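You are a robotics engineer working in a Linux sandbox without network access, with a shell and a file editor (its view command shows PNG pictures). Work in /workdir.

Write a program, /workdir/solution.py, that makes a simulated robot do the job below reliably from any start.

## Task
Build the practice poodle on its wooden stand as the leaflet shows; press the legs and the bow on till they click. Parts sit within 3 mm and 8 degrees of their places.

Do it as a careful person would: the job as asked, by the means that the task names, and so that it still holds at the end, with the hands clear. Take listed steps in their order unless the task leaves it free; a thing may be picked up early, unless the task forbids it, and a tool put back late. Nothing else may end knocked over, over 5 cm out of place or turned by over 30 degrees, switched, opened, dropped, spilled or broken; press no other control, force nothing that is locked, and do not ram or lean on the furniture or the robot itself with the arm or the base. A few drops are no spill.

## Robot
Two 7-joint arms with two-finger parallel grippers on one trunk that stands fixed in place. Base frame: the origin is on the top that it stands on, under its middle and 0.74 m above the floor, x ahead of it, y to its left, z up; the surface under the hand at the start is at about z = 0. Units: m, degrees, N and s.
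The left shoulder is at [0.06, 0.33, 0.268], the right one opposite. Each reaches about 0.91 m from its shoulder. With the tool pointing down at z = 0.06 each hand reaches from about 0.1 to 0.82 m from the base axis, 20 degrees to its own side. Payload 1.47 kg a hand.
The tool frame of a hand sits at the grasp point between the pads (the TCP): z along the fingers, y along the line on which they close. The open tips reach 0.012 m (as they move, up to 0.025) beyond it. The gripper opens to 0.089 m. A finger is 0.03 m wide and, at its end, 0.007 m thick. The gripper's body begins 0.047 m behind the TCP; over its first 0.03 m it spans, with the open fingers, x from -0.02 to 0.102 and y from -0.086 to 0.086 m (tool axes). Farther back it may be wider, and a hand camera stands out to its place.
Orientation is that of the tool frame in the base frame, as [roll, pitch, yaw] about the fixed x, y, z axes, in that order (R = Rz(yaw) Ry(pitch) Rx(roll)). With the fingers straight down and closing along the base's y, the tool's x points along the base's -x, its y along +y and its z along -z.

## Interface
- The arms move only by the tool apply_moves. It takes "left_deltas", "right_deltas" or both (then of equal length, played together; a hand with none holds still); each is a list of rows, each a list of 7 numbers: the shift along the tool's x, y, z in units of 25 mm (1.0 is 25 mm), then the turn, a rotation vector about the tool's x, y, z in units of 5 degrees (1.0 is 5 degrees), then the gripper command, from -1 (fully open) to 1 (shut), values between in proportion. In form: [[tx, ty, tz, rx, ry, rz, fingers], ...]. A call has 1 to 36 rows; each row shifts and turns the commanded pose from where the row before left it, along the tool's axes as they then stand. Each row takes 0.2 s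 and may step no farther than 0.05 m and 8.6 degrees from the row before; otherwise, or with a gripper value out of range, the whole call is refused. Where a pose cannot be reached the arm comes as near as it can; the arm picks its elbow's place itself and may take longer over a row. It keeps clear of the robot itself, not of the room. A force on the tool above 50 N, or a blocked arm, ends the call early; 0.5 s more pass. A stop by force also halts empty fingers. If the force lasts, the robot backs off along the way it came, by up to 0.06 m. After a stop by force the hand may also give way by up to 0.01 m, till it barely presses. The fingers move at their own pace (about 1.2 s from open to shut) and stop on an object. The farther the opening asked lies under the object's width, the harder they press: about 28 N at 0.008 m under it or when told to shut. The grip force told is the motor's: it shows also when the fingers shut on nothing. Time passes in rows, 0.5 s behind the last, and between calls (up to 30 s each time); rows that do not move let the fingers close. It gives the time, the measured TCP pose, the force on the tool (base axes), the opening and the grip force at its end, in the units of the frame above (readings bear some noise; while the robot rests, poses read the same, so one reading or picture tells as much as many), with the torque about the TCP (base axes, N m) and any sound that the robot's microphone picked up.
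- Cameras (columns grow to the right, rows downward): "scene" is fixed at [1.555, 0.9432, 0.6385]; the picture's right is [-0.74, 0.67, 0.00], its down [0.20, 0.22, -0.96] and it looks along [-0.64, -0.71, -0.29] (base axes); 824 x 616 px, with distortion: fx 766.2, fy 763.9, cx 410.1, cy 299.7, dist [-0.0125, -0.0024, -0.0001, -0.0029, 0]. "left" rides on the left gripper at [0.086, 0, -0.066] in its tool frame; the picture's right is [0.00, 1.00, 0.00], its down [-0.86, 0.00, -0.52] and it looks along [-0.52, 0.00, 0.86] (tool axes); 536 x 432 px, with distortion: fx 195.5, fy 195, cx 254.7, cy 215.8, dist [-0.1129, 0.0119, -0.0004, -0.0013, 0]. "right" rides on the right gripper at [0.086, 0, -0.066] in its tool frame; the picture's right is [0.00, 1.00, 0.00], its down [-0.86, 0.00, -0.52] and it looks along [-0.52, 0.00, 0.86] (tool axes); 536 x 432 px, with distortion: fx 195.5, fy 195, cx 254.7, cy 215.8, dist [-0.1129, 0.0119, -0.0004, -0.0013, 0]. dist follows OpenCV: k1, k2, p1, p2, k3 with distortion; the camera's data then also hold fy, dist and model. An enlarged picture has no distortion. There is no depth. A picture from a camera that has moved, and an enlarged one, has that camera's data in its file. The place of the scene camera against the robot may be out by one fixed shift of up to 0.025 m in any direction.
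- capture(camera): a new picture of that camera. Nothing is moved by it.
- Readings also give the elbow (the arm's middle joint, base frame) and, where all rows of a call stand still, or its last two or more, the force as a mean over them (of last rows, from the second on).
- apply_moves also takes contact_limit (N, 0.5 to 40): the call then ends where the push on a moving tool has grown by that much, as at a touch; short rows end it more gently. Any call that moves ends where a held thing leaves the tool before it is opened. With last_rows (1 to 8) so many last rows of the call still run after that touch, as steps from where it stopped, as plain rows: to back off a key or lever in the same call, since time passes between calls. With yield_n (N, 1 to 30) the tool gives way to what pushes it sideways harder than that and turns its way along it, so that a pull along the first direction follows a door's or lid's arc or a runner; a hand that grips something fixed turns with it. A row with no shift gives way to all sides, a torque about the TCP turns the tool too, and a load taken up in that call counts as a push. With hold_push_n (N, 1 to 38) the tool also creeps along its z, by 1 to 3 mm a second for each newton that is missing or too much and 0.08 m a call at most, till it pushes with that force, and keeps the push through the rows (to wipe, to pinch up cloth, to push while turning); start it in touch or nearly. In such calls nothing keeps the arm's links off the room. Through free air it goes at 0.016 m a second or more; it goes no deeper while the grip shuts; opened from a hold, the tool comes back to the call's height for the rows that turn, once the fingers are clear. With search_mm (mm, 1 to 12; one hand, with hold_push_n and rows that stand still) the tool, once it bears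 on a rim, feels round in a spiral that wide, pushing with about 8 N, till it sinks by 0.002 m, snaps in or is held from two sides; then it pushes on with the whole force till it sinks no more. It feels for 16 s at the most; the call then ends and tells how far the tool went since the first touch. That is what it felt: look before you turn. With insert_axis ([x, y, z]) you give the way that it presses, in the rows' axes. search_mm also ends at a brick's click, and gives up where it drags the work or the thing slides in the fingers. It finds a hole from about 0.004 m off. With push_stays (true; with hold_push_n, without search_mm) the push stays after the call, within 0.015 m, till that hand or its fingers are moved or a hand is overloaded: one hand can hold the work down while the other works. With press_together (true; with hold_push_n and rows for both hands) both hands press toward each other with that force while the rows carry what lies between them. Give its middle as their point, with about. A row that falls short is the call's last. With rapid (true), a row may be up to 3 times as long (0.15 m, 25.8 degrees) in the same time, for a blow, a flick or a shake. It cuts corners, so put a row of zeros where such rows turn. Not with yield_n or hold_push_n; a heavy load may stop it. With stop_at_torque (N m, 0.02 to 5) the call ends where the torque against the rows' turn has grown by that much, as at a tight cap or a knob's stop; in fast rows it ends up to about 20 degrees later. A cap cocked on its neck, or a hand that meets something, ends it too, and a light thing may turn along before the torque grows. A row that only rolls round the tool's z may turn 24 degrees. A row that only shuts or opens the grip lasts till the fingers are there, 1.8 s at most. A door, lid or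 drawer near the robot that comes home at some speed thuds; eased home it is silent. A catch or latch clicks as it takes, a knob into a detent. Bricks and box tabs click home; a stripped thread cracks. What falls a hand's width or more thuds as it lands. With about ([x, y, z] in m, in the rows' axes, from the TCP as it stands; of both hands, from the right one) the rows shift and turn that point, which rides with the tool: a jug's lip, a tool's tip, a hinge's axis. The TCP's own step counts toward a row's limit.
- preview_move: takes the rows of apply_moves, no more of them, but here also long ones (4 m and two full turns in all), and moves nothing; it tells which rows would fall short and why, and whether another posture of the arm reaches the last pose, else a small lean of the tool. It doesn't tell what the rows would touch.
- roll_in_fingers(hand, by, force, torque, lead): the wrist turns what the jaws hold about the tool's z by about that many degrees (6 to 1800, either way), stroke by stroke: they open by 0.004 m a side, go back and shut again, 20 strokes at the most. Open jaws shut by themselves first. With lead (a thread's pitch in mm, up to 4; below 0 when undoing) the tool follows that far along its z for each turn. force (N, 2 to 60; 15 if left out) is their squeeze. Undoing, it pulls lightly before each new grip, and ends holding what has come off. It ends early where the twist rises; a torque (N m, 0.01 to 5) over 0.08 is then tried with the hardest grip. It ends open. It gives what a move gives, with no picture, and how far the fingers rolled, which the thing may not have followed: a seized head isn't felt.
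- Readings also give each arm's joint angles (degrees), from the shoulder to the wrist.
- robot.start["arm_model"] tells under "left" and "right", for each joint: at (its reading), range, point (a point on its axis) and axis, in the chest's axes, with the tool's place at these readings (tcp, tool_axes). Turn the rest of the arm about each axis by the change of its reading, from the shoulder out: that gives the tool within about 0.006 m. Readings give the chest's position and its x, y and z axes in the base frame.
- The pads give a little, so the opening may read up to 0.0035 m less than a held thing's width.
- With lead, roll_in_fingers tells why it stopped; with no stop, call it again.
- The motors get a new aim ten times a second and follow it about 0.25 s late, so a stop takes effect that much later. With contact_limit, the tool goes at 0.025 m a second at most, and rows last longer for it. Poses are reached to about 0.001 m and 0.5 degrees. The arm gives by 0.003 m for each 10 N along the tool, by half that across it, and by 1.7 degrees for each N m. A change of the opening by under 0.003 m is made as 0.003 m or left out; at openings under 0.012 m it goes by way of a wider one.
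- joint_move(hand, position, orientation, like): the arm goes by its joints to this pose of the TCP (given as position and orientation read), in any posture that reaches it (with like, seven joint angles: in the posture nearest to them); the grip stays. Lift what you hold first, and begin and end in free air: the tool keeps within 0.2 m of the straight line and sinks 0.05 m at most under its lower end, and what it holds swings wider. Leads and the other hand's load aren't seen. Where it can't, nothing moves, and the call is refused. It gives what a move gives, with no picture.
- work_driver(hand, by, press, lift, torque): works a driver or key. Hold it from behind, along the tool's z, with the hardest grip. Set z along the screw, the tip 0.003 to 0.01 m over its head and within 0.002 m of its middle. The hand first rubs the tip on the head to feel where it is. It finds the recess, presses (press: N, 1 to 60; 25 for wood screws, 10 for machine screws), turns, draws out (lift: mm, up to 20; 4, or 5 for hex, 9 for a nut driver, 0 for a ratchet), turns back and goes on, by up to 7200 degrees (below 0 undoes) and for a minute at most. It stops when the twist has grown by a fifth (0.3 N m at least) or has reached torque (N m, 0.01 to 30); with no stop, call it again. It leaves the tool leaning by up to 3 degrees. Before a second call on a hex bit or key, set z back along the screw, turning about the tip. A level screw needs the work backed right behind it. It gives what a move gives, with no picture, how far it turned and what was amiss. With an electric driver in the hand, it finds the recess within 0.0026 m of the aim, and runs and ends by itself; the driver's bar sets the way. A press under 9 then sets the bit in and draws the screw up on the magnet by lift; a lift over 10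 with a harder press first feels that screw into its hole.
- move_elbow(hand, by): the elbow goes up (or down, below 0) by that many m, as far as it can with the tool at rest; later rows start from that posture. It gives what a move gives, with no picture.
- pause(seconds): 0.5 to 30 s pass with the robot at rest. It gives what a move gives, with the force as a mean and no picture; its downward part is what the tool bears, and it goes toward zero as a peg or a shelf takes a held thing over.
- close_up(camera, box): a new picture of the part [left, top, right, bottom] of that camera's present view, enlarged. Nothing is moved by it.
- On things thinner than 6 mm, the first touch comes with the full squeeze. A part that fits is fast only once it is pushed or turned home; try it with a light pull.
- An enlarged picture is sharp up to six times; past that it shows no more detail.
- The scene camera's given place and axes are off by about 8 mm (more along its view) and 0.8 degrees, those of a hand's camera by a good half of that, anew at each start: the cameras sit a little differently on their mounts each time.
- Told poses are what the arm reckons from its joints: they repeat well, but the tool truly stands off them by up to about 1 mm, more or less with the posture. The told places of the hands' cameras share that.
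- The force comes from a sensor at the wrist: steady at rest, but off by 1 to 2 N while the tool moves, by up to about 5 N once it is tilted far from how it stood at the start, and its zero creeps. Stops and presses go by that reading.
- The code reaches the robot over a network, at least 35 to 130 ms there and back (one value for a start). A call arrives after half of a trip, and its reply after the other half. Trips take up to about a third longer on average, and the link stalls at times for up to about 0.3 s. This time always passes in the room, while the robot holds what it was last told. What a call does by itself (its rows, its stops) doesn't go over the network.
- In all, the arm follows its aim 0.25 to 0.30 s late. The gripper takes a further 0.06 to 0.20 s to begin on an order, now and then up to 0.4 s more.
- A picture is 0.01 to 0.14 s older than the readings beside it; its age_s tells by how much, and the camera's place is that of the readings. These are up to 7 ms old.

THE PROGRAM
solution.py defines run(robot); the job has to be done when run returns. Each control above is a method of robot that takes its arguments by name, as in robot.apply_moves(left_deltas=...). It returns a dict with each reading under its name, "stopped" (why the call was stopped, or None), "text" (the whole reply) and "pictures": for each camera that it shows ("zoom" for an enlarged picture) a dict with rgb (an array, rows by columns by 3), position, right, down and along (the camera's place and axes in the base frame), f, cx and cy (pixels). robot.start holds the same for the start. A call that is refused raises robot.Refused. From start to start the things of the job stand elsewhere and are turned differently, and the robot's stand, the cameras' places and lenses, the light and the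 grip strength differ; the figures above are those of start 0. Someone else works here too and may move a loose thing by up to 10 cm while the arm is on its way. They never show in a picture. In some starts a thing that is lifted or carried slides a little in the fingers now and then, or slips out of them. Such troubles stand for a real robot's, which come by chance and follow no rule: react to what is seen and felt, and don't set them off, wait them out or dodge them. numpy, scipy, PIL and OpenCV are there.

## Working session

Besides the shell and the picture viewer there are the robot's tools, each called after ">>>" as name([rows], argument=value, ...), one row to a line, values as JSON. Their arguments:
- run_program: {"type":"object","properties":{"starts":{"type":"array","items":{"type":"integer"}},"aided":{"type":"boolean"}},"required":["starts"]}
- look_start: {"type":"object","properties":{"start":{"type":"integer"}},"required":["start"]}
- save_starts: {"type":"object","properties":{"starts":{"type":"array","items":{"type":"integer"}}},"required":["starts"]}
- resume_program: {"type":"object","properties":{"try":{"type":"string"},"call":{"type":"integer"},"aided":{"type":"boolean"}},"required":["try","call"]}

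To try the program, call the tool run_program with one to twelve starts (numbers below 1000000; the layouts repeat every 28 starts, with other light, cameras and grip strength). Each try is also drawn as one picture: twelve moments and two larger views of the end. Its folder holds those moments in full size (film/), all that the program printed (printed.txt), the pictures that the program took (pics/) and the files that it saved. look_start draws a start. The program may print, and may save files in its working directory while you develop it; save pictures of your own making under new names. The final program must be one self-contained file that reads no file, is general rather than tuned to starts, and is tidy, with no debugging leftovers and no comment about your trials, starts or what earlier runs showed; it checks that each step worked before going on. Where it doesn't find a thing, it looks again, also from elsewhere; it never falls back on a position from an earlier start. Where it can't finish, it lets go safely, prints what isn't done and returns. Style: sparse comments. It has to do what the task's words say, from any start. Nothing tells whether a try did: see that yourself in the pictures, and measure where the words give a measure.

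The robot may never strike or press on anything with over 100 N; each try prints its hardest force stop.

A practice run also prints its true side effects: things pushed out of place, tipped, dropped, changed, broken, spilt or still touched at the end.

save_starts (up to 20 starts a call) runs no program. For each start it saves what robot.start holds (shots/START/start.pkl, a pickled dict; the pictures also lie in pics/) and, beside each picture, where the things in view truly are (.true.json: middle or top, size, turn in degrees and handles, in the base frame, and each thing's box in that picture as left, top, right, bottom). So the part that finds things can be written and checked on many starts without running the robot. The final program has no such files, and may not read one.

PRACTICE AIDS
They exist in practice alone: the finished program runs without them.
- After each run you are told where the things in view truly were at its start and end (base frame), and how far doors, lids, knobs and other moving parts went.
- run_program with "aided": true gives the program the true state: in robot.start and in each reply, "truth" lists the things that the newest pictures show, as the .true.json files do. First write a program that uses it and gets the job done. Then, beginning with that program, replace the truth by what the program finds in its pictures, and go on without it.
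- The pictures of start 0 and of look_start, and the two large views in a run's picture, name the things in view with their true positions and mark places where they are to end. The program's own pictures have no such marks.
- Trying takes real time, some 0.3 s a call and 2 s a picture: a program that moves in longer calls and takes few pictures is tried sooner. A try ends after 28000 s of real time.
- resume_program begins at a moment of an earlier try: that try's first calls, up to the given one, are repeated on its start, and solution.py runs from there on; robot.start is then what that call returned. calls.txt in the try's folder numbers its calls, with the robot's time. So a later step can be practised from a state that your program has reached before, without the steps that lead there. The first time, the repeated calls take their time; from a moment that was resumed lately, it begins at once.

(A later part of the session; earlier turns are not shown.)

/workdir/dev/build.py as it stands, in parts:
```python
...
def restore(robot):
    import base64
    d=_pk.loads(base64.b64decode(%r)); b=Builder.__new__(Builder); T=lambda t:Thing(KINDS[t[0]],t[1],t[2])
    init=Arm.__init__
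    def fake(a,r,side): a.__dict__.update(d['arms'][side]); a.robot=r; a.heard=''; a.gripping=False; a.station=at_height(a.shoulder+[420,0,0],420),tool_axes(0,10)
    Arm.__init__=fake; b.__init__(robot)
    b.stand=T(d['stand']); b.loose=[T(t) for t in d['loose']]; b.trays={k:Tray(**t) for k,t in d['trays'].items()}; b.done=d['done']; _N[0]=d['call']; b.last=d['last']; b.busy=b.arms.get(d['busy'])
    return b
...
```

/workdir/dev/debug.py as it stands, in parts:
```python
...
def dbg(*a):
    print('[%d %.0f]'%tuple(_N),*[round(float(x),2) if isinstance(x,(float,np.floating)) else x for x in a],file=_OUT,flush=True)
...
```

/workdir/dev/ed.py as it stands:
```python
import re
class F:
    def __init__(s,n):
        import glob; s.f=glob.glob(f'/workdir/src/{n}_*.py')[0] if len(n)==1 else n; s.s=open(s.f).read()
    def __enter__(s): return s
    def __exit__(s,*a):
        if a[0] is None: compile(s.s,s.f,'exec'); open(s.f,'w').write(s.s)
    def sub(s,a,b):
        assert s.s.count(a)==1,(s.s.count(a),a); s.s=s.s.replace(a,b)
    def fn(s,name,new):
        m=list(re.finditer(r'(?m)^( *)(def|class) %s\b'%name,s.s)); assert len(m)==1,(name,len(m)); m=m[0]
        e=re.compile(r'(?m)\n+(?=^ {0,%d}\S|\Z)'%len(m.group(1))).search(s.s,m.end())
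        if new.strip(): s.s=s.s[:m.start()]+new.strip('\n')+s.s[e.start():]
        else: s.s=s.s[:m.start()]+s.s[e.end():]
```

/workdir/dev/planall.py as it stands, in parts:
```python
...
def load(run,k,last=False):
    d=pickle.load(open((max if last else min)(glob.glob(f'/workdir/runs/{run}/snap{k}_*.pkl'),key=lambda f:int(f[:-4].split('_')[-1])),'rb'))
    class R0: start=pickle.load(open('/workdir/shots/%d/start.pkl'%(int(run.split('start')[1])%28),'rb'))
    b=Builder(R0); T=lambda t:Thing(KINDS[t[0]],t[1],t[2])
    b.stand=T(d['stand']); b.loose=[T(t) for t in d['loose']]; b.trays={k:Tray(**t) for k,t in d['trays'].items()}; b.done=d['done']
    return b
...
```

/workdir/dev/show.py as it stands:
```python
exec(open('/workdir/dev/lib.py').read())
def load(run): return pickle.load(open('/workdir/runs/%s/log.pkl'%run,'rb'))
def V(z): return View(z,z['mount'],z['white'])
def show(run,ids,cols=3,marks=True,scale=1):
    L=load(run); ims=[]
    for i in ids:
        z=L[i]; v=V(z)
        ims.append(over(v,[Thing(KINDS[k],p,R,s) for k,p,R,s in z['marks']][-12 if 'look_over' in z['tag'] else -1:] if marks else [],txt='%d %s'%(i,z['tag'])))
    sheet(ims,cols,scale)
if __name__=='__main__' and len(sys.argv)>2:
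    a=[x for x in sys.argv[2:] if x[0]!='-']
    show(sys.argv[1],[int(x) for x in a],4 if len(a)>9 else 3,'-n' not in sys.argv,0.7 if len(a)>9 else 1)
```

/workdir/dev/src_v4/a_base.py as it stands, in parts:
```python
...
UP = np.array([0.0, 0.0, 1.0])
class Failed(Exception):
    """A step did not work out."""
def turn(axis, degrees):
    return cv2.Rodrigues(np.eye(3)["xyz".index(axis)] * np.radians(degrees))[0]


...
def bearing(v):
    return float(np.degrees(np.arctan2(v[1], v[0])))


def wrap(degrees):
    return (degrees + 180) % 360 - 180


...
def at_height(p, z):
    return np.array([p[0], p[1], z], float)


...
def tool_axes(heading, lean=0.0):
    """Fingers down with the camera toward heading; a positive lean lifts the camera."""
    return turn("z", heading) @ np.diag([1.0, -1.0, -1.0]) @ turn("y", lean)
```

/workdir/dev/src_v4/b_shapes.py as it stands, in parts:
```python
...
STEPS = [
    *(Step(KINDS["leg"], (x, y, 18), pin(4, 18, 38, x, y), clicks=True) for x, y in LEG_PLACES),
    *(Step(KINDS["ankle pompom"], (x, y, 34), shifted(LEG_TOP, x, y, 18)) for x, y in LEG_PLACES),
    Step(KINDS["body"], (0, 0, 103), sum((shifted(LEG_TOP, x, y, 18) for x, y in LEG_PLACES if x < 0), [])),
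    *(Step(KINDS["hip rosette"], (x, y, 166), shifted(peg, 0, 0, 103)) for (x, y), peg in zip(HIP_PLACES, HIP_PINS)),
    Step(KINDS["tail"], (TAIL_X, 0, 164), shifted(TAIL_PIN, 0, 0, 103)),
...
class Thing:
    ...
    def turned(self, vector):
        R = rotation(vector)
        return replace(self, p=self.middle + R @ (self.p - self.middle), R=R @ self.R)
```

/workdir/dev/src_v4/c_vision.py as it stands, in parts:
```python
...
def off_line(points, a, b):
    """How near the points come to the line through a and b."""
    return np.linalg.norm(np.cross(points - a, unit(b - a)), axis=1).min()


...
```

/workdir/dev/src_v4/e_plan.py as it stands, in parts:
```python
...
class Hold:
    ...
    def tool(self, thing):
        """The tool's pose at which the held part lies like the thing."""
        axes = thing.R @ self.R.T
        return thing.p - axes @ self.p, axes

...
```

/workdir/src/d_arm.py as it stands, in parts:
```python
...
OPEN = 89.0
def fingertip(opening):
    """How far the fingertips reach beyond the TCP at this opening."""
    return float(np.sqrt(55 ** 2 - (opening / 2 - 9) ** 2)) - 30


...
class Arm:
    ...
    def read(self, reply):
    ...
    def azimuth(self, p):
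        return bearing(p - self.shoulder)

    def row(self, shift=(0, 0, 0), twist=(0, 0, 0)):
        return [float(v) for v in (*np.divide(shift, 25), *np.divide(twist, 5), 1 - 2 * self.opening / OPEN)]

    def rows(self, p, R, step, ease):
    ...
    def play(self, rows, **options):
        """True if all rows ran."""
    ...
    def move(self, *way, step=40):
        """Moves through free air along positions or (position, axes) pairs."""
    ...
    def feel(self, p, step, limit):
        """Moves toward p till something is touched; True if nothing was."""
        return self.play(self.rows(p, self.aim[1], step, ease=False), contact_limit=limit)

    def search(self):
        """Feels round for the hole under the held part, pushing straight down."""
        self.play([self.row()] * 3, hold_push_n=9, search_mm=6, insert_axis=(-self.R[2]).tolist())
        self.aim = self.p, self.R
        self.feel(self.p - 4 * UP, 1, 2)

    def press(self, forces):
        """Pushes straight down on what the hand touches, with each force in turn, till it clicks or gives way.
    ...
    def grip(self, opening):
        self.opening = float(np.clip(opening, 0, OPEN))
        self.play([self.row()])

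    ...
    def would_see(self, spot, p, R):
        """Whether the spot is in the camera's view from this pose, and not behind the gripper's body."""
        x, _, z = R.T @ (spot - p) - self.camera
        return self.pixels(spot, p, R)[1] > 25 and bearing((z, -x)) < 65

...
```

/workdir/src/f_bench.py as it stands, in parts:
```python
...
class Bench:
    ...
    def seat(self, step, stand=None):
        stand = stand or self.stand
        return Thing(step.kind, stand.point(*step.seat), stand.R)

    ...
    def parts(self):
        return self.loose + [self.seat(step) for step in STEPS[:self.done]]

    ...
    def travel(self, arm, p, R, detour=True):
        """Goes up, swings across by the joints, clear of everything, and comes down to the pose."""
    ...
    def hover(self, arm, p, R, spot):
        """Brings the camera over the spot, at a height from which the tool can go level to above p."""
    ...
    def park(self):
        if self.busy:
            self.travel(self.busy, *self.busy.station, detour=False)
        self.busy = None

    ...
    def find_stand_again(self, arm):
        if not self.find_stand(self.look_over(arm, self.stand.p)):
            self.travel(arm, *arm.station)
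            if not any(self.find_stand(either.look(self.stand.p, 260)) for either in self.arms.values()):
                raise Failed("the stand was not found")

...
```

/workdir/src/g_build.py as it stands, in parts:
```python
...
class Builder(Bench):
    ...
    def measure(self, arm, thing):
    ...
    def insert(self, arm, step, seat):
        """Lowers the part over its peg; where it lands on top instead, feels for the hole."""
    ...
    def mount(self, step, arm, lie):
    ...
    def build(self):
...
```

```bash
cd /workdir && cat > /tmp/e.py <<'EOF'
import sys; sys.path.insert(0,'/workdir/dev')
from ed import F
with F('d') as f:
    f.sub('''        self.aim, self.opening = (self.p, self.R), OPEN
''','''        self.aim, self.opening, self.width_gripped = (self.p, self.R), OPEN, OPEN
''')
    f.sub('''        self.play([self.row()])

''','''        self.play([self.row()])
        self.width_gripped = self.width

    @property
    def holding(self):
        """Whether the fingers still have the part by the place where they took it."""
        return self.gripping and self.width > self.width_gripped - 5

''')
with F('f') as f:
    f.sub('''            return arm.would_see(spot, place, R) and not hidden

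''','''            blocked = len(taller) and off_line(taller, place + R @ arm.camera, spot) < 8
            return arm.would_see(spot, place, R) and not hidden and not blocked

''')
    f.sub('''        offsets = [(-back''','''        taller = np.array([point for part in self.parts() if cdist(part.points, [spot]).min() > 25
                           for point in part.points if point[2] > spot[2]])
        offsets = [(-back''')
with F('g') as f:
    f.sub('arm.move(p + 15 * UP, step=25)','arm.move(p + 25 * UP, step=25)')
    f.sub('if self.hold and arm.gripping:\n            held','if self.hold and arm.holding:\n            held')
    f.sub('goal = self.hold and arm.gripping and best_pose','goal = self.hold and arm.holding and best_pose')
    f.sub('''        if not arm.gripping:
            raise Failed(f"the {name} slipped out of the fingers")''','''        if not arm.holding:
            raise Failed(f"the {name} slipped in the fingers")''')
EOF
python /tmp/e.py; python - <<'EOF'
import re,glob,collections
# largest drop of the opening between the grip and the insertion, per kind
mx=collections.defaultdict(list)
for f in glob.glob('/workdir/runs/0[23][0249]_*/log.txt'):
    w0=None
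    for l in open(f):
        m=re.search(r'STEP \d+ (.*)',l)
        if m: k=m[1]; w0=None
        m=re.search(r'\] hold \[.*\] ([\d.]+)',l)
        if m: w0=float(m[1]); lo=w0
        m=re.search(r' w ([\d.]+) ',l)
        if m and w0: lo=min(lo,float(m[1]))
        if 'inserted' in l and w0: mx[k].append(round(w0-lo,1)); w0=None
for k in mx: print(k,sorted(mx[k])[-4:],end='; ')
EOF
echo; grep -hE "check .*\| bow" runs/030_*/log.txt | sed -E 's/.*check//; s/\|.* s/ s/' | tr '\n' ';'; ls runs/030_start27/film | head -20
```

```text
leg [0.0, 0.4, 0.5, 0.5]; ankle pompom [0.4, 0.5, 0.5, 5.2]; body [0.0, 0.0, 0.0, 0.8]; hip rosette [0.0, 0.0, 0.0, 0.4]; tail [0.0, 0.0, 0.0, 0.5]; tail pompom [0.0, 0.0, 0.0, 0.4]; neck ruff [0.4, 0.4, 0.4, 0.9]; collar [0.0, 0.0, 0.5, 0.5]; head [0.3, 0.3, 0.4, 0.4]; ear [0.0, 0.3, 0.4, 0.4]; topknot [0.3, 0.3, 0.4, 0.5]; bow [0.3, 0.4, 0.5, 0.5]; 
 [ 0.6 -0.5] 0.3   s0.71; [ 0.2 -0.1] -0.4   s0.72; [ 0.1 -0.7] -1.1   s0.69; [-0.5 -0.2] 0.4   s0.71; [-0.2 -1.3] -0.2   s0.69; [ 0.1 -1.1] 0.4   s0.73; [-0.1  0.1] 0.1   s0.72; [-0. -0.] -0.3   s0.73; [0.7 0.1] -0.6   s0.71; [-0.2 -0.7] 1.7   s0.72; [-0.2 -0.1] 1.4   s0.60; [-0.3 -1.5] 8.9   s0.72;00_0s.png
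01_37s.png
02_64s.png
03_97s.png
04_136s.png
05_172s.png
06_240s.png
07_297s.png
08_412s.png
09_568s.png
10_632s.png
11_732s.png
```

```bash
cd /workdir && awk '/STEP 19/{f=1} f' runs/030_start52/log.txt | sed -E 's/ +/ /g; s/\[[-0-9, ]+\] *(\{|$)/\1/' | cut -c1-190; python dev/show.py 030_start52 172 173 174 175 176 177
```

```text
[509 697] STEP 19 bow
[510 698] l joint 0 [457.4 307.4 420.2] [179.8, -10.3, -3.4] F [0.0, -0.1, -0.1] w 54.0 0.2 
[511 698] pic 171 look_over/take_stock
[511 698] plan left 0 2.25 [-16. 0. 18.6] clear [7.4, 8.1] tilt 90.0
[512 699] l apply 1 {} [458.5 306.9 420. ] [179.9, -10.1, -3.6] F [-0.1, 0.0, -0.4] w 54.0 0.1 
[513 703] l joint 0 [629.7 421.9 77.1] [-179.9, 0.0, -133.8] F [-0.3, 0.1, -0.3] w 54.0 0.0 
[514 703] pic 172 measure/pick
[514 703] seen 172 meas | bow [577. 367.1 10.7] -133.8 s0.86
[514 703] seen 172 mark | bow [577. 367.1 10.7] -133.8 s0.75
[515 705] l apply 8 {} [566.1 355.7 47.2] [-179.9, 0.0, -133.7] F [-0.3, 0.2, -0.3] w 54.0 0.1 
[516 705] pic 173 confirm/pick
[516 705] seen 173 confirm [ 0.6 0.5 -0. ] 0.79 | bow [576.3 367.1 10.7] -133.8 s0.79
[517 706] l apply 4 {'contact_limit': 5} [566. 355.7 29.4] [-179.9, 0.0, -133.7] F [-0.2, 0.2, -0.3] w 54.0 0.0 
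[518 706] pic 174 confirm/pick
[518 706] seen 174 confirm [ 0.2 0.4 -0. ] 0.76 | bow [576.6 367.2 10.7] -133.8 s0.76
[519 708] l apply 1 {} [566.2 355.6 30.3] [-179.9, 0.1, -133.7] F [-1.0, -0.1, 2.4] w 42.8 15.8 
[519 708] hold [0.2 0.1 1.1] 42.8
[520 713] l apply 18 {} [565.8 355.3 401.1] [-179.9, 0.0, -133.7] F [-0.1, 0.1, -0.5] w 42.8 15.6 
[521 715] l joint 0 [530.5 83.6 400.4] [125.4, -89.6, -37.5] F [0.2, 0.2, -0.6] w 42.8 15.2 
[522 717] l apply 5 {} [530.5 83.7 353.5] [126.8, -89.6, -38.9] F [0.2, 0.1, -0.5] w 42.8 15.7 
[523 717] pic 175 find_peg/line_up
[523 717] seen 175 peg [-1.1 0.5] | stand [527.1 18.3 0. ] 87.9 s0.60
[524 718] l apply 2 {} [529.4 90.1 343.7] [131.3, -89.6, -43.5] F [0.2, 0.2, -0.6] w 42.8 15.5 
[525 718] pic 176 find_peg/line_up
[525 718] seen 176 peg [-1.1 0.6] | stand [527.2 18.5 0. ] 87.9 s0.61
[526 721] l apply 8 {} [529.5 90. 303.9] [132.8, -89.7, -45.0] F [0.2, 0.1, -0.5] w 47.7 28.1 
[527 723] l apply 10 {'contact_limit': 6} [530.1 89.4 286.1] [60.7, -90.0, 27.0] F [0.2, 0.1, 0.8] w 47.7 27.5 {'stopped': 'stopped in row 9 (left hand): the force on the tool changed '}
[527 723] inserted [ 0.3 -0.7 0.3]
[528 725] l apply 1 {} [529.4 90.5 285.9] [73.7, -90.0, 14.0] F [0.1, 0.0, -0.5] w 55.6 0.0 
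[529 726] l apply 5 {} [530.1 90.2 330.1] [-54.3, -90.0, 141.8] F [0.0, 0.1, -0.8] w 55.6 0.1 
[530 726] pic 177 sits/mount
[530 726] seen 177 check [-0.3 -1.5] 8.9 | bow [528.7 68.9 270. ] -83.1 s0.72
[531 728] l apply 1 {} [530.1 90.2 329.8] [68.7, -90.0, 19.0] F [0.1, 0.2, -0.8] w 0.0 20.4 
[532 730] l apply 6 {} [529.9 90.1 400.1] [-21.2, -90.0, 108.7] F [0.2, 0.1, -0.8] w 0.0 20.5 
[533 732] l joint 0 [529.1 70.4 399.6] [180.0, -0.1, -92.2] F [-0.2, 0.1, -0.4] w 0.0 20.2 
[534 734] l apply 5 {} [529. 70.1 341.4] [180.0, -0.2, -92.2] F [-0.1, 0.3, -0.2] w 0.0 19.6 
[535 736] l apply 5 {} [528.9 70.3 320.7] [179.9, -0.1, -92.2] F [-0.1, 0.3, -0.3] w 0.0 20.7 
[536 737] l apply 5 {'contact_limit': 3} [529.1 70.3 311.8] [180.0, -0.2, -92.2] F [-0.2, 0.2, 0.1] w 0.0 22.0 {'stopped': 'stopped in row 5 (left hand): the force on the tool changed '}
[536 737] touch [ 0.1 -0.2 0.5]
[537 738] l apply 4 {} [529.2 70.6 310.6] [-179.6, -0.4, -92.2] F [-0.2, 0.2, 9.2] w 0.0 21.6 {'heard': 'snap'}
[537 738] press 10 [ 0. 0. 10.1] [ 0.3 0.2 -1.2] [-1.2 0.7 -7.9]
[538 739] l apply 1 {} [529. 70.6 310.7] [-180.0, -0.1, -92.2] F [0.0, 0.1, 0.4] w 0.0 19.9 
[539 740] l apply 1 {} [529.2 70.9 340.8] [179.9, -0.1, -92.2] F [-0.3, 0.4, -0.4] w 0.0 20.3 
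[540 742] l joint 0 [480.1 330.3 420.5] [179.9, -10.2, -0.1] F [-0.2, 0.1, -0.2] w 0.0 20.4 
```

View /workdir/v/a.png

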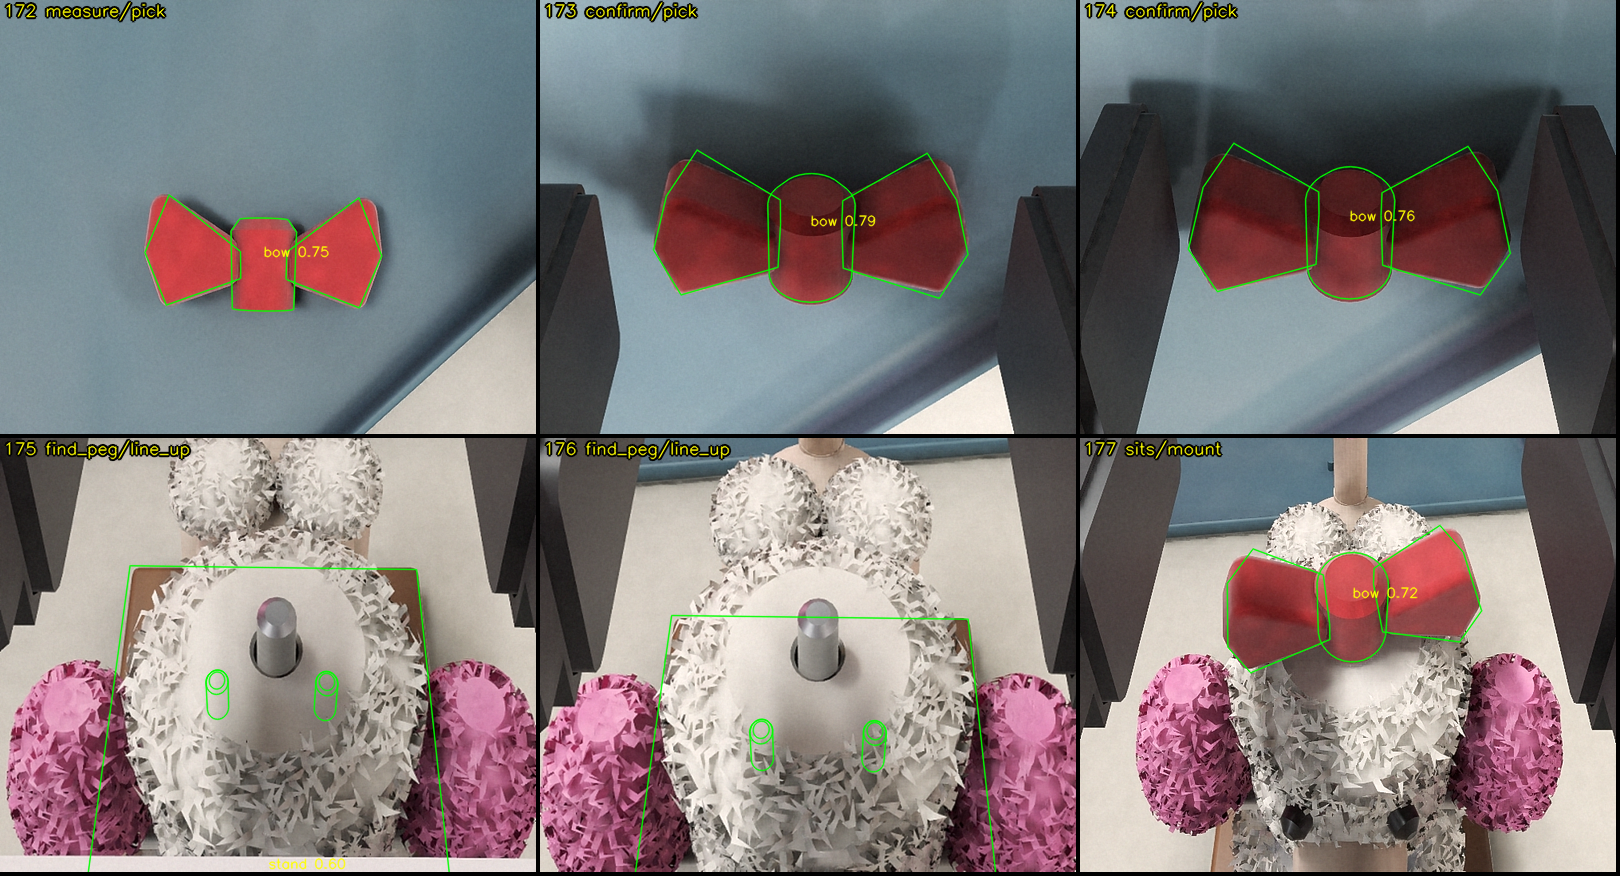

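```bash
cd /workdir && ls runs/030_start52/ runs/030_start52/film | grep -v snap | tr '\n' ' '; ls runs/030_start52/pics | tail -4; cat dev/slides.py | head -20; python - <<'EOF'
import re,glob
for f in sorted(glob.glob('/workdir/runs/0[123]*/log.txt')):
    t=open(f).read()
    if 'STEP 19' not in t: continue
    t=t[t.rindex('STEP 19'):]
    if '] hold' not in t or 'inserted' not in t: continue
    a=t[t.index('] hold'):t.rindex('inserted')]
    w=[float(x) for x in re.findall(r' w ([\d.]+) ',a)]
    m=re.search(r'check \[.*?\] ([-\d.]+)',t); pr=re.findall(r'press (\d+)',t)
    print(f[14:25].replace('start',''),min(w),max(w),m and m[1],'snapIn' if 'snap' in a else pr[-1:] , end=' | ')
EOF
python -c "
import cv2
im=cv2.imread('/workdir/runs/030_start52/film.png'); cv2.imwrite('/workdir/v/a.png',im[600:])"
```

```text
runs/030_start52/: calls.txt film film.png log.pkl log.txt pics printed.txt solution.py  runs/030_start52/film: 00_0s.png 01_36s.png 02_62s.png 03_97s.png 04_141s.png 05_178s.png 06_248s.png 07_309s.png 08_428s.png 09_589s.png 10_655s.png 11_742s.png 576_zoom.json
576_zoom.png
581_zoom.json
581_zoom.png
exec(open('/workdir/dev/show.py').read().split("if __name__")[0])
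for run in sys.argv[1:]:
    L=load(run); out=[]
    ids=[i for i,z in enumerate(L) if z['tag'].startswith('in_hand')]
    for a,b in zip(ids,ids[1:]):
        if L[a]['tag']=='in_hand/pick' and L[b]['tag']=='in_hand/mount':
            k=L[a]['marks'][0][0]; r=[]
            for z in (L[a],L[b]):
                m=Thing(KINDS[k],*z['marks'][0][1:3]).middle
                T=z['truth'] if isinstance(z['truth'],list) else z['truth']['things']
                c=[t for t in T if k in t['name']]
                if c:
                    t=min(c,key=lambda t:np.linalg.norm(np.array(t['centre'])*1000-m)); r.append(z['R'].T@(np.array(t['centre'])*1000-z['p']))
            if len(r)==2 and np.abs(r[1]-r[0]).max()+t['tilt']>1.2: out.append('%s#%d %s tilt %s'%(k,b,r[1]-r[0],t['tilt']))
    print(run,out)

014_7/ 42.4 47.5 -88.9 snapIn | 015_11 42.4 47.6 -92.2 [] | 016_0/ 42.1 47.6 -0.9 snapIn | 017_1/ 42.0 47.6 -1.3 [] | 017_2/ 42.4 47.7 -1.2 snapIn | 017_3/ 42.8 47.5 1.6 snapIn | 019_21 42.9 47.7 0.3 [] | 019_4/ 42.2 47.7 0.0 snapIn | 022_4/ 41.9 47.7 0.9 snapIn | 022_5/ 42.9 47.5 -1.6 snapIn | 022_6/ 42.0 47.5 -0.3 snapIn | 022_9/ 42.3 47.6 -2.0 snapIn | 024_11 42.4 47.6 0.4 snapIn | 024_12 42.5 47.7 0.4 snapIn | 024_13 42.7 47.5 1.3 snapIn | 024_14 41.9 47.7 -0.9 snapIn | 024_15 42.5 47.6 -0.4 snapIn | 024_16 42.8 47.6 -1.4 ['10'] | 024_18 42.9 47.7 0.8 ['18'] | 024_7/ 42.4 47.5 -1.8 snapIn | 024_8/ 42.8 47.6 -1.6 ['10'] | 029_25 42.5 47.5 1.3 snapIn | 029_26 42.5 47.6 -1.2 snapIn | 030_27 42.5 47.5 0.3 ['18'] | 030_29 42.5 47.7 -0.4 snapIn | 030_34 42.5 47.5 -1.1 snapIn | 030_38 42.8 47.6 0.4 snapIn | 030_39 42.8 47.6 -0.2 snapIn | 030_45 42.4 47.6 0.4 ['18'] | 030_47 42.2 47.7 0.1 snapIn | 030_48 42.4 47.7 -0.3 snapIn | 030_49 42.8 47.7 -0.6 ['18'] | 030_50 42.5 47.7 1.7 ['18']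 | 030_51 42.9 47.7 1.4 ['18'] | 030_52 42.8 47.7 8.9 ['10'] | 
```

View /workdir/v/a.png

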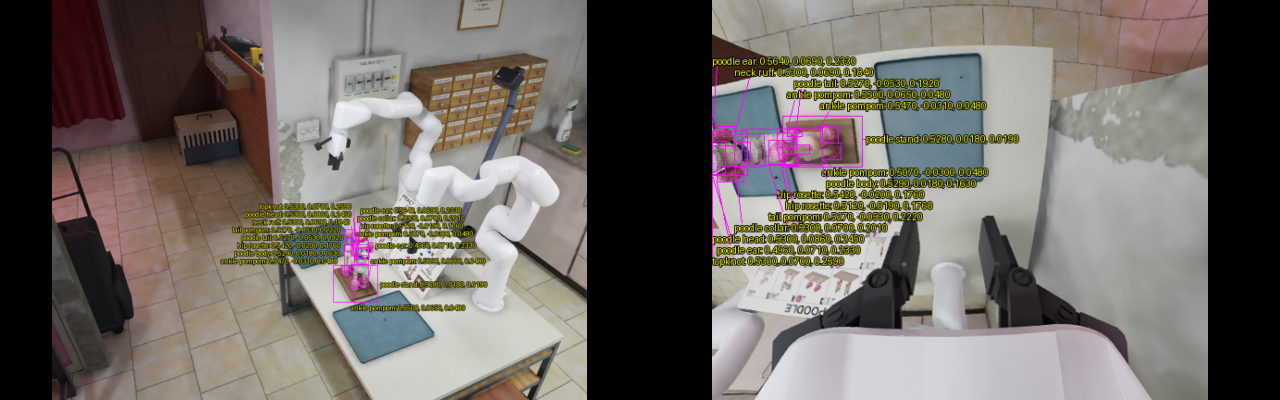

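```bash
cd /workdir && grep "] hold" runs/030_start34/log.txt | awk '{printf "%s ",$NF}'; echo; cat > /tmp/e.py <<'EOF'
import sys; sys.path.insert(0,'/workdir/dev')
from ed import F
with F('d') as f:
    f.sub('self.width > self.width_gripped - 5','self.width > 0.75 * self.width_gripped')
    f.sub('''    def row(self,''','''    def axes_along(self, p, line):
        """Fingers down at p, with the camera toward the easier end of a line of this bearing."""
        return tool_axes(self.azimuth(p) + (line - self.azimuth(p) + 90) % 180 - 90)

    def row(self,''')
with F('g') as f:
    f.fn('press_home','''
    def find_skew(self, arm, seat):
        """The part as it shows from above, and how far it is turned on its peg."""
        self.hover(arm, seat.middle + 70 * UP, arm.axes_along(seat.p, seat.yaw + 90), seat.middle)
        seen = self.measure(arm, seat)
        dbg("skew", seen.p - seat.p, wrap(seen.yaw - seat.yaw))
        return seen, wrap(seen.yaw - seat.yaw)

    def straighten(self, arm, seat):
        """Turns the bow on its pin till it sits crosswise."""
        arm.grip(32)
        for _ in range(3):
            bow, skew = self.find_skew(arm, seat)
            if abs(skew) < 3:
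                return
            p, R = bow.point(0, 0, 6) + fingertip(13) * UP, arm.axes_along(seat.p, seat.yaw + 90)
            arm.move((at_height(p, arm.aim[0][2]), turn("z", skew) @ R), p + 20 * UP, step=25)
            if arm.feel(p, 5, 4):
                arm.grip(8)
                arm.play(arm.rows(p, R, 1, ease=False), stop_at_torque=0.2)
                arm.grip(32)
            arm.move(p + 45 * UP, step=25)

    def press_home(self, arm, part):
        """Presses on the part with the shut fingertips till it clicks."""
        top = part.point(0, 0, 17 if part.kind.name == "bow" else part.kind.height) + fingertip(0) * UP
        arm.grip(0)
        self.travel(arm, top + 30 * UP, arm.axes_along(top, part.yaw))
        arm.move(top + 10 * UP, step=15)
        if not arm.feel(top - 4 * UP, 3, 3):
            dbg("touch", arm.p - top)
            arm.press((10, 18, 25, 31, 36, 40, 42, 42, 42))
        arm.move(top + 30 * UP)

    def fasten(self, arm, step, part):
        """Sees to it that a part on its peg has clicked home and, if it is the bow, sits straight."""
        kind = step.kind
        for again in False, True, True, True:
            if "snap" in arm.heard:
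                break
            with suppress(Failed):
                if again:
                    self.find_stand_again(arm)
                    part = self.seat(step)
                if not kind.round:
                    self.straighten(arm, part)
                self.press_home(arm, part)
        if "snap" not in arm.heard:
            self.doubts.append(f"the {kind.name} was not heard to click")
        if not kind.round and abs(self.find_skew(arm, part)[1]) > 8:
            self.doubts.append(f"the {kind.name} sits askew")
''')
    f.sub('''            self.press_home(arm, seen)''','''            self.fasten(arm, step, seen)''')
    f.sub('''        if step.clicks and "snap" not in arm.heard:
            self.press_home(arm, seat)''','''        if step.clicks:
            self.fasten(arm, step, seat)''')
    f.sub('''        arm.move(top + 10 * UP, step=15)
        if not arm.feel''','''        if not arm.feel''')
EOF
python /tmp/e.py; ls runs/030_start52/snap19* runs/030_start27/snap19*
```

```text
15.8 15.8 15.8 15.8 27.7 27.4 27.4 28.1 28.1 55.4 23.8 23.0 13.0 27.4 47.2 32.8 4.3 18.7 18.4 38.5 15.8 42.8 
runs/030_start27/snap19_480.pkl
runs/030_start52/snap19_509.pkl
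```

```bash
cd /workdir && cat > dev/p6.py <<'EOF'
def run(robot):
    b = restore(robot); mount = Builder.mount
    Builder.mount = lambda self, step, arm, lie: mount(self, step, arm, turn("z", -14) @ lie)
    b.build()
    dbg("AFTER CLICK")
    seat = b.seat(STEPS[19]); b.straighten(b.busy, seat.turned(6 * UP)); b.straighten(b.busy, seat)
    b.park()
EOF
python dev/build.py runs/030_start52/snap19_509.pkl dev/p6.py
```

```text
resume at call 509
1675 lines
```

>>> resume_program(try="030_start52", call=509)

```text
start 52: the program ran to its end; ended at 808 s after 76 calls; force stops 0; side effects: none; picture: runs/032_start52/film.png
truly, at the start (base frame, m): poodle stand middle [0.528, 0.018, 0.019], turned 88.0 degrees; ankle pompom middle [0.611, -0.367, 0.018], turned 94.0 degrees; ankle pompom middle [0.608, -0.312, 0.018], turned 94.0 degrees; ankle pompom middle [0.604, -0.257, 0.018], turned 94.0 degrees; ankle pompom middle [0.6, -0.202, 0.018], turned 94.0 degrees; poodle body middle [0.467, -0.311, 0.064], turned 94.0 degrees; hip rosette middle [0.548, -0.371, 0.014], turned 94.0 degrees; hip rosette middle [0.544, -0.311, 0.014], turned 94.0 degrees; poodle tail middle [0.536, -0.207, 0.032], turned 94.0 degrees; tail pompom middle [0.541, -0.256, 0.02], turned 94.0 degrees; neck ruff middle [0.622, 0.213, 0.016], turned 91.0 degrees; poodle collar middle [0.583, 0.278, 0.01], turned 11.0 degrees; poodle head middle [0.432, 0.226, 0.041], turned 91.0 degrees; poodle ear middle [0.512, 0.201, 0.025], turned 91.0 degrees; poodle ear middle [0.531, 0.269, 0.025], turned -21.0 degrees; topknot middle [0.43, 0.356, 0.015], turned -5.0 degrees
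truly, at the end (base frame, m): poodle stand middle [0.528, 0.018, 0.019], turned 88.0 degrees; ankle pompom middle [0.547, -0.031, 0.048], turned 107.0 degrees; ankle pompom middle [0.55, 0.065, 0.048], turned 152.0 degrees; ankle pompom middle [0.507, -0.03, 0.048], turned 61.0 degrees; ankle pompom middle [0.509, 0.066, 0.048], turned 76.0 degrees; poodle body middle [0.528, 0.018, 0.163], turned 89.0 degrees; hip rosette middle [0.543, -0.02, 0.176], turned 85.0 degrees; hip rosette middle [0.513, -0.02, 0.176], turned 108.0 degrees; poodle tail middle [0.527, -0.053, 0.192], turned 124.0 degrees; tail pompom middle [0.528, -0.053, 0.222], turned 107.0 degrees; neck ruff middle [0.529, 0.069, 0.184], turned 75.0 degrees; poodle collar middle [0.529, 0.07, 0.201], turned -20.0 degrees; poodle head middle [0.528, 0.086, 0.245], turned 93.0 degrees; poodle ear middle [0.495, 0.068, 0.233], turned 106.0 degrees; poodle ear middle [0.563, 0.072, 0.233], turned -32.0 degrees; topknot middle [0.529, 0.07, 0.259], turned -91.0 degrees
real 148 cpu 2 calls [585, 807.5] pics 14
```

```bash
cd /workdir && awk '/inserted/{f=1} f' runs/032_start52/log.txt | grep -v " pic " | sed -E 's/ +/ /g; s/\[[-0-9, ]+\] *(\{|$)/\1/' | grep -E "seen|skew|snap|torque|AFTER|press|inserted|stopped|TROUBLE" | cut -c1-200; python dev/show.py 032_start52 6 7 8 9 11 13
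```

```text
[527 725] inserted [ 0.3 -0.4 -0.6]
[530 728] seen 6 check [ 0.2 -1. ] 0.0 | bow [529.3 69.6 270. ] -106.0 s0.71
[534 735] seen 7 meas | bow [529.7 69.8 270. ] -104.9 s0.75
[534 735] skew [ 0.6 -0.8 0. ] 1.17
[534 735] AFTER CLICK
[537 737] seen 8 meas | bow [529.5 69.8 270. ] 75.9 s0.74
[537 737] skew [-0.7 -0. 0. ] -18.0
[541 745] l apply 3 {'stop_at_torque': 0.2} [528.7 69.9 301. ] [-179.9, 0.2, -4.1] F [-0.3, 0.1, -0.3] w 14.1 17.4 {'stopped': 'stopped in row 3 (left hand): the torque grew by the amount '}
[545 749] seen 9 meas | bow [528.3 70.5 270. ] 80.2 s0.74
[545 749] skew [-1.8 0.6 0. ] -13.73
[549 757] l apply 2 {'stop_at_torque': 0.2} [528. 70.4 300.7] [-180.0, -0.1, -4.1] F [0.2, -0.1, -0.3] w 14.1 17.4 {'stopped': 'stopped in row 2 (left hand): the torque grew by the amount '}
[553 760] seen 10 meas | bow [528.2 70.2 270. ] 80.2 s0.74
[553 760] skew [-1.9 0.4 0. ] -13.7
[557 768] l apply 2 {'stop_at_torque': 0.2} [528.3 70.1 301.1] [-179.8, 0.2, -3.8] F [0.1, -0.1, 0.0] w 14.1 17.4 {'stopped': 'stopped in row 2 (left hand): the torque grew by the amount '}
[562 773] seen 11 meas | bow [528.5 69.9 270. ] 80.2 s0.75
[562 773] skew [-1.6 0.1 0. ] -7.69
[566 780] l apply 1 {'stop_at_torque': 0.2} [528.5 69.9 300.4] [-179.9, 0.1, -4.4] F [0.1, 0.2, -0.2] w 13.7 17.0 {'stopped': 'stopped in row 1 (left hand): the torque grew by the amount '}
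[570 784] seen 12 meas | bow [528.4 70.3 270. ] 80.2 s0.75
[570 784] skew [-1.8 0.5 0. ] -7.75
[574 791] l apply 1 {'stop_at_torque': 0.2} [528.3 69.8 300.3] [-180.0, 0.0, -4.2] F [0.0, 0.1, -0.1] w 13.7 17.3 {'stopped': 'stopped in row 1 (left hand): the torque grew by the amount '}
[578 795] seen 13 meas | bow [528.4 70. 270. ] 80.2 s0.75
[578 795] skew [-1.7 0.2 0. ] -7.74
[582 803] l apply 1 {'stop_at_torque': 0.2} [528.2 70.1 300.6] [179.9, 0.2, -4.3] F [-0.1, 0.1, -0.3] w 13.7 16.6 {'stopped': 'stopped in row 1 (left hand): the torque grew by the amount '}
```

View /workdir/v/a.png

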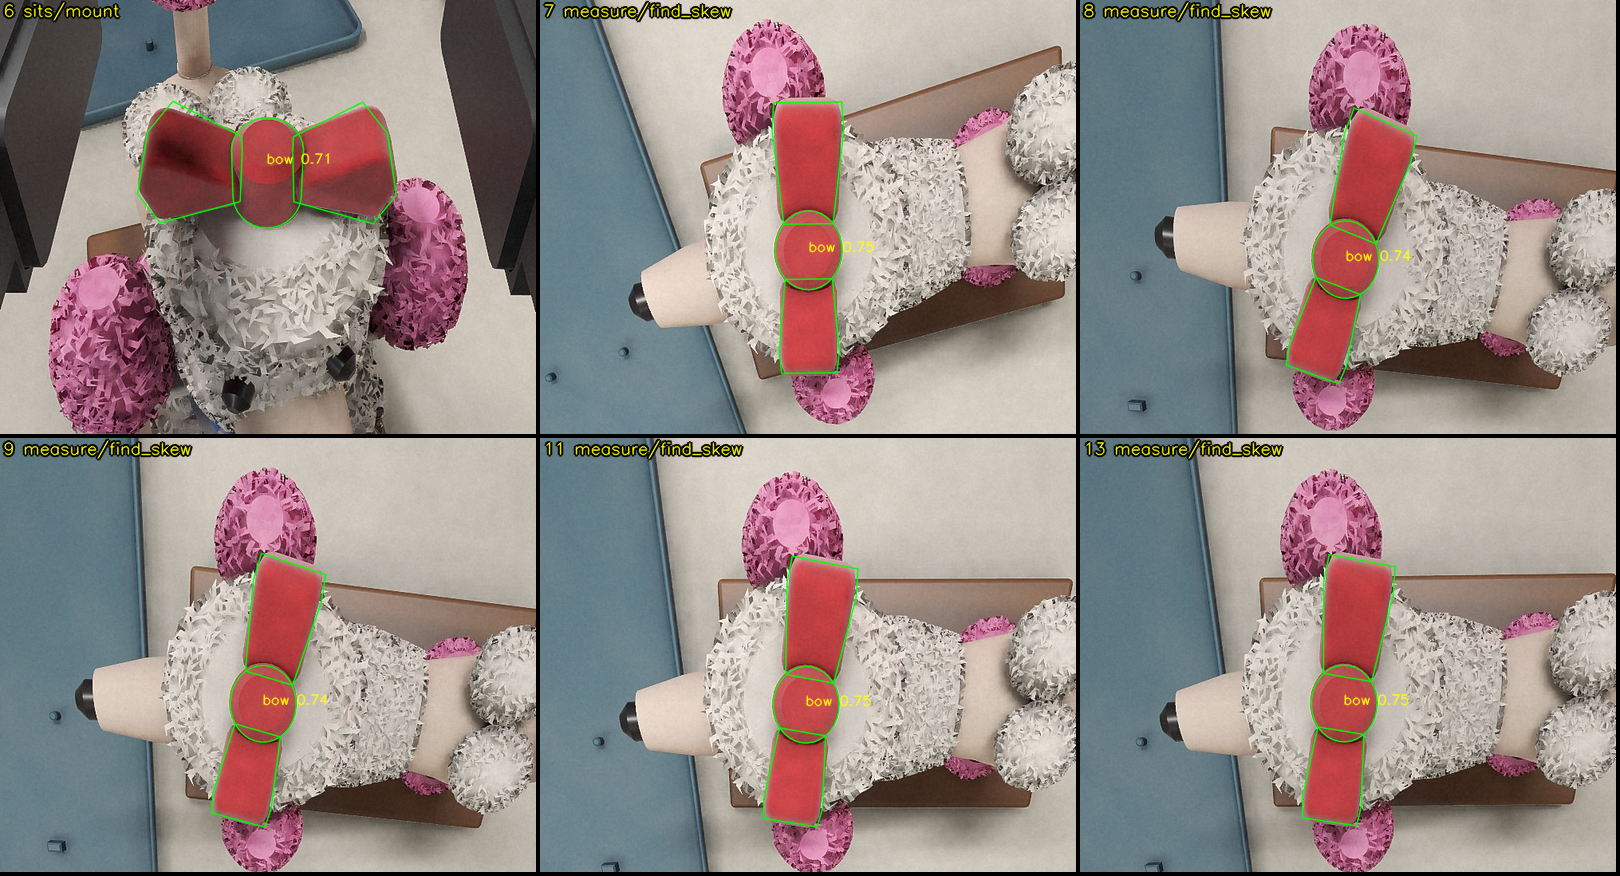

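```bash
cd /workdir && cat > dev/p6.py <<'EOF'
def run(robot):
    b = restore(robot)
    def insert(self, arm, step, seat):
        p, R = self.hold.tool(seat.turned(-20 * UP))
        arm.move((p + 30 * UP, R), p + 18 * UP, step=12); arm.feel(p + 2 * UP, 2, 3); dbg("inserted")
    Builder.insert = insert
    b.build(); b.park()
EOF
python dev/build.py runs/030_start52/snap19_509.pkl dev/p6.py
```

```text
resume at call 509
1675 lines
```

>>> resume_program(try="030_start52", call=509)

```text
start 52: the program ran to its end; ended at 762 s after 43 calls; force stops 0; side effects: none; picture: runs/033_start52/film.png
truly, at the start (base frame, m): poodle stand middle [0.528, 0.018, 0.019], turned 88.0 degrees; ankle pompom middle [0.611, -0.367, 0.018], turned 94.0 degrees; ankle pompom middle [0.608, -0.312, 0.018], turned 94.0 degrees; ankle pompom middle [0.604, -0.257, 0.018], turned 94.0 degrees; ankle pompom middle [0.6, -0.202, 0.018], turned 94.0 degrees; poodle body middle [0.467, -0.311, 0.064], turned 94.0 degrees; hip rosette middle [0.548, -0.371, 0.014], turned 94.0 degrees; hip rosette middle [0.544, -0.311, 0.014], turned 94.0 degrees; poodle tail middle [0.536, -0.207, 0.032], turned 94.0 degrees; tail pompom middle [0.541, -0.256, 0.02], turned 94.0 degrees; neck ruff middle [0.622, 0.213, 0.016], turned 91.0 degrees; poodle collar middle [0.583, 0.278, 0.01], turned 11.0 degrees; poodle head middle [0.432, 0.226, 0.041], turned 91.0 degrees; poodle ear middle [0.512, 0.201, 0.025], turned 91.0 degrees; poodle ear middle [0.531, 0.269, 0.025], turned -21.0 degrees; topknot middle [0.43, 0.356, 0.015], turned -5.0 degrees
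truly, at the end (base frame, m): poodle stand middle [0.528, 0.018, 0.019], turned 88.0 degrees; ankle pompom middle [0.547, -0.031, 0.048], turned 107.0 degrees; ankle pompom middle [0.55, 0.065, 0.048], turned 152.0 degrees; ankle pompom middle [0.507, -0.03, 0.048], turned 61.0 degrees; ankle pompom middle [0.509, 0.066, 0.048], turned 76.0 degrees; poodle body middle [0.529, 0.018, 0.163], turned 88.0 degrees; hip rosette middle [0.542, -0.02, 0.176], turned 83.0 degrees; hip rosette middle [0.512, -0.019, 0.176], turned 106.0 degrees; poodle tail middle [0.526, -0.053, 0.192], turned 122.0 degrees; tail pompom middle [0.527, -0.053, 0.222], turned 106.0 degrees; neck ruff middle [0.53, 0.069, 0.184], turned 73.0 degrees; poodle collar middle [0.53, 0.07, 0.201], turned -21.0 degrees; poodle head middle [0.53, 0.086, 0.245], turned 88.0 degrees; poodle ear middle [0.496, 0.071, 0.233], turned 101.0 degrees; poodle ear middle [0.564, 0.069, 0.233], turned -38.0 degrees; topknot middle [0.53, 0.07, 0.259], turned -97.0 degrees
real 92 cpu 2 calls [552, 762.1] pics 10
```

```bash
cd /workdir && awk '/inserted/{f=1} f' runs/033_start52/log.txt | grep -v " pic " | sed -E 's/ +/ /g; s/\[[-0-9, ]+\] *(\{|$)/\1/' | grep -E "seen|skew|snap|torque|AFTER|press|inserted|stopped|TROUBLE" | cut -c1-200
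```

```text
[527 724] inserted
[530 727] seen 6 check [-0.3 -1. ] -18.0 | bow [528.7 69.6 270. ] -110.1 s0.69
[535 736] seen 7 meas | bow [529.5 70.9 270. ] -108.1 s0.76
[535 736] skew [0.5 0.3 0. ] -16.0
[539 743] l apply 2 {'stop_at_torque': 0.2} [529.4 70.8 300.5] [179.9, -0.1, -2.1] F [-0.1, 0.1, -0.2] w 13.7 16.3 
[543 747] seen 8 meas | bow [529.7 71. 270. ] -91.7 s0.76
[543 747] skew [0.6 0.4 0. ] 0.41
[546 754] l apply 12 {'contact_limit': 3} [529. 70.4 312.1] [179.9, 0.1, -92.0] F [-0.1, 0.2, 0.0] w 0.0 22.4 {'stopped': 'stopped in row 12 (left hand): the force on the tool changed'}
[547 755] l apply 4 {} [528.3 70.6 310.8] [-179.6, -0.1, -92.0] F [-0.1, 0.1, 9.4] w 0.0 22.3 {'heard': 'snap'}
[547 755] press 10 [ 0. -0.1 10.4] [-0.5 0.1 -1.3] [-1.2 0.7 -7.9]
[551 760] seen 9 meas | bow [529.6 70.6 270. ] -91.8 s0.75
[551 760] skew [0.6 0. 0. ] 0.32
```

```bash
cd /workdir && cat > /tmp/e.py <<'EOF'
import sys; sys.path.insert(0,'/workdir/dev')
from ed import F
with F('a') as f:
    f.sub('''    """A step did not work out."""
''','''    """A step did not work out."""


TROUBLES = Failed, ValueError, cv2.error
''')
for n in 'gz':
    with F(n) as f:
        f.s=f.s.replace('except Failed as trouble','except TROUBLES as trouble').replace('suppress(Failed)','suppress(*TROUBLES)')
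EOF
python /tmp/e.py; python dev/build.py; cp -r src dev/src_v5; cat > dev/rep.py <<'EOF'
# short report of a batch: clicks, bow skew, troubles and the lowest scores
import re,glob,sys
for d in sorted(glob.glob(f'/workdir/runs/{sys.argv[1]}_*')):
    t=open(d+'/log.txt').read(); step=0; snaps=[]; low={}; prev=-9
    for l in t.splitlines():
        m=re.search(r'STEP (\d+)',l)
        if m: step=int(m[1])
        if "'snap'" in l: snaps.append(step)
        m=re.search(r'seen (\d+) (peg|meas|check|confirm).* s([-\d.]+)$',l)
        if m:
            if m[2]=='peg':
                if int(m[1])==prev+1: continue
                prev=int(m[1])
            low[m[2]]=min(low.get(m[2],(9,)),(float(m[3]),step,int(m[1])))
    print(d.split('_start')[1],'OK' if snaps==[0,1,2,3,19] else snaps,'skew',[round(float(x),1) for x in re.findall(r'skew \[.*\] ([-\d.]+)',t)],'srch',t.count('searched'),'ref',t.count('REFUSED'),'thud',t.count('thud'),'press',max([0]+[int(x) for x in re.findall(r'press (\d+)',t)]),*['%s %.2f@%d#%d'%(k[:4],*v) for k,v in low.items()])
EOF
python - <<'EOF'
import pickle
L=pickle.load(open('/workdir/runs/029_start26/log.pkl','rb'))
print([(x['name'][-6:],x['tilt']) for x in L[-1]['truth']])
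EOF
```

```text
1659 lines
[(' stand', 0), ('pompom', 0), ('pompom', 0), ('pompom', 0), ('pompom', 0), ('e body', 0), ('osette', 0), ('osette', 0), ('e tail', 0), ('pompom', 0), ('k ruff', 0), ('collar', 0), ('e head', 0), ('le ear', 0), ('le ear', 0), ('opknot', 180)]
```

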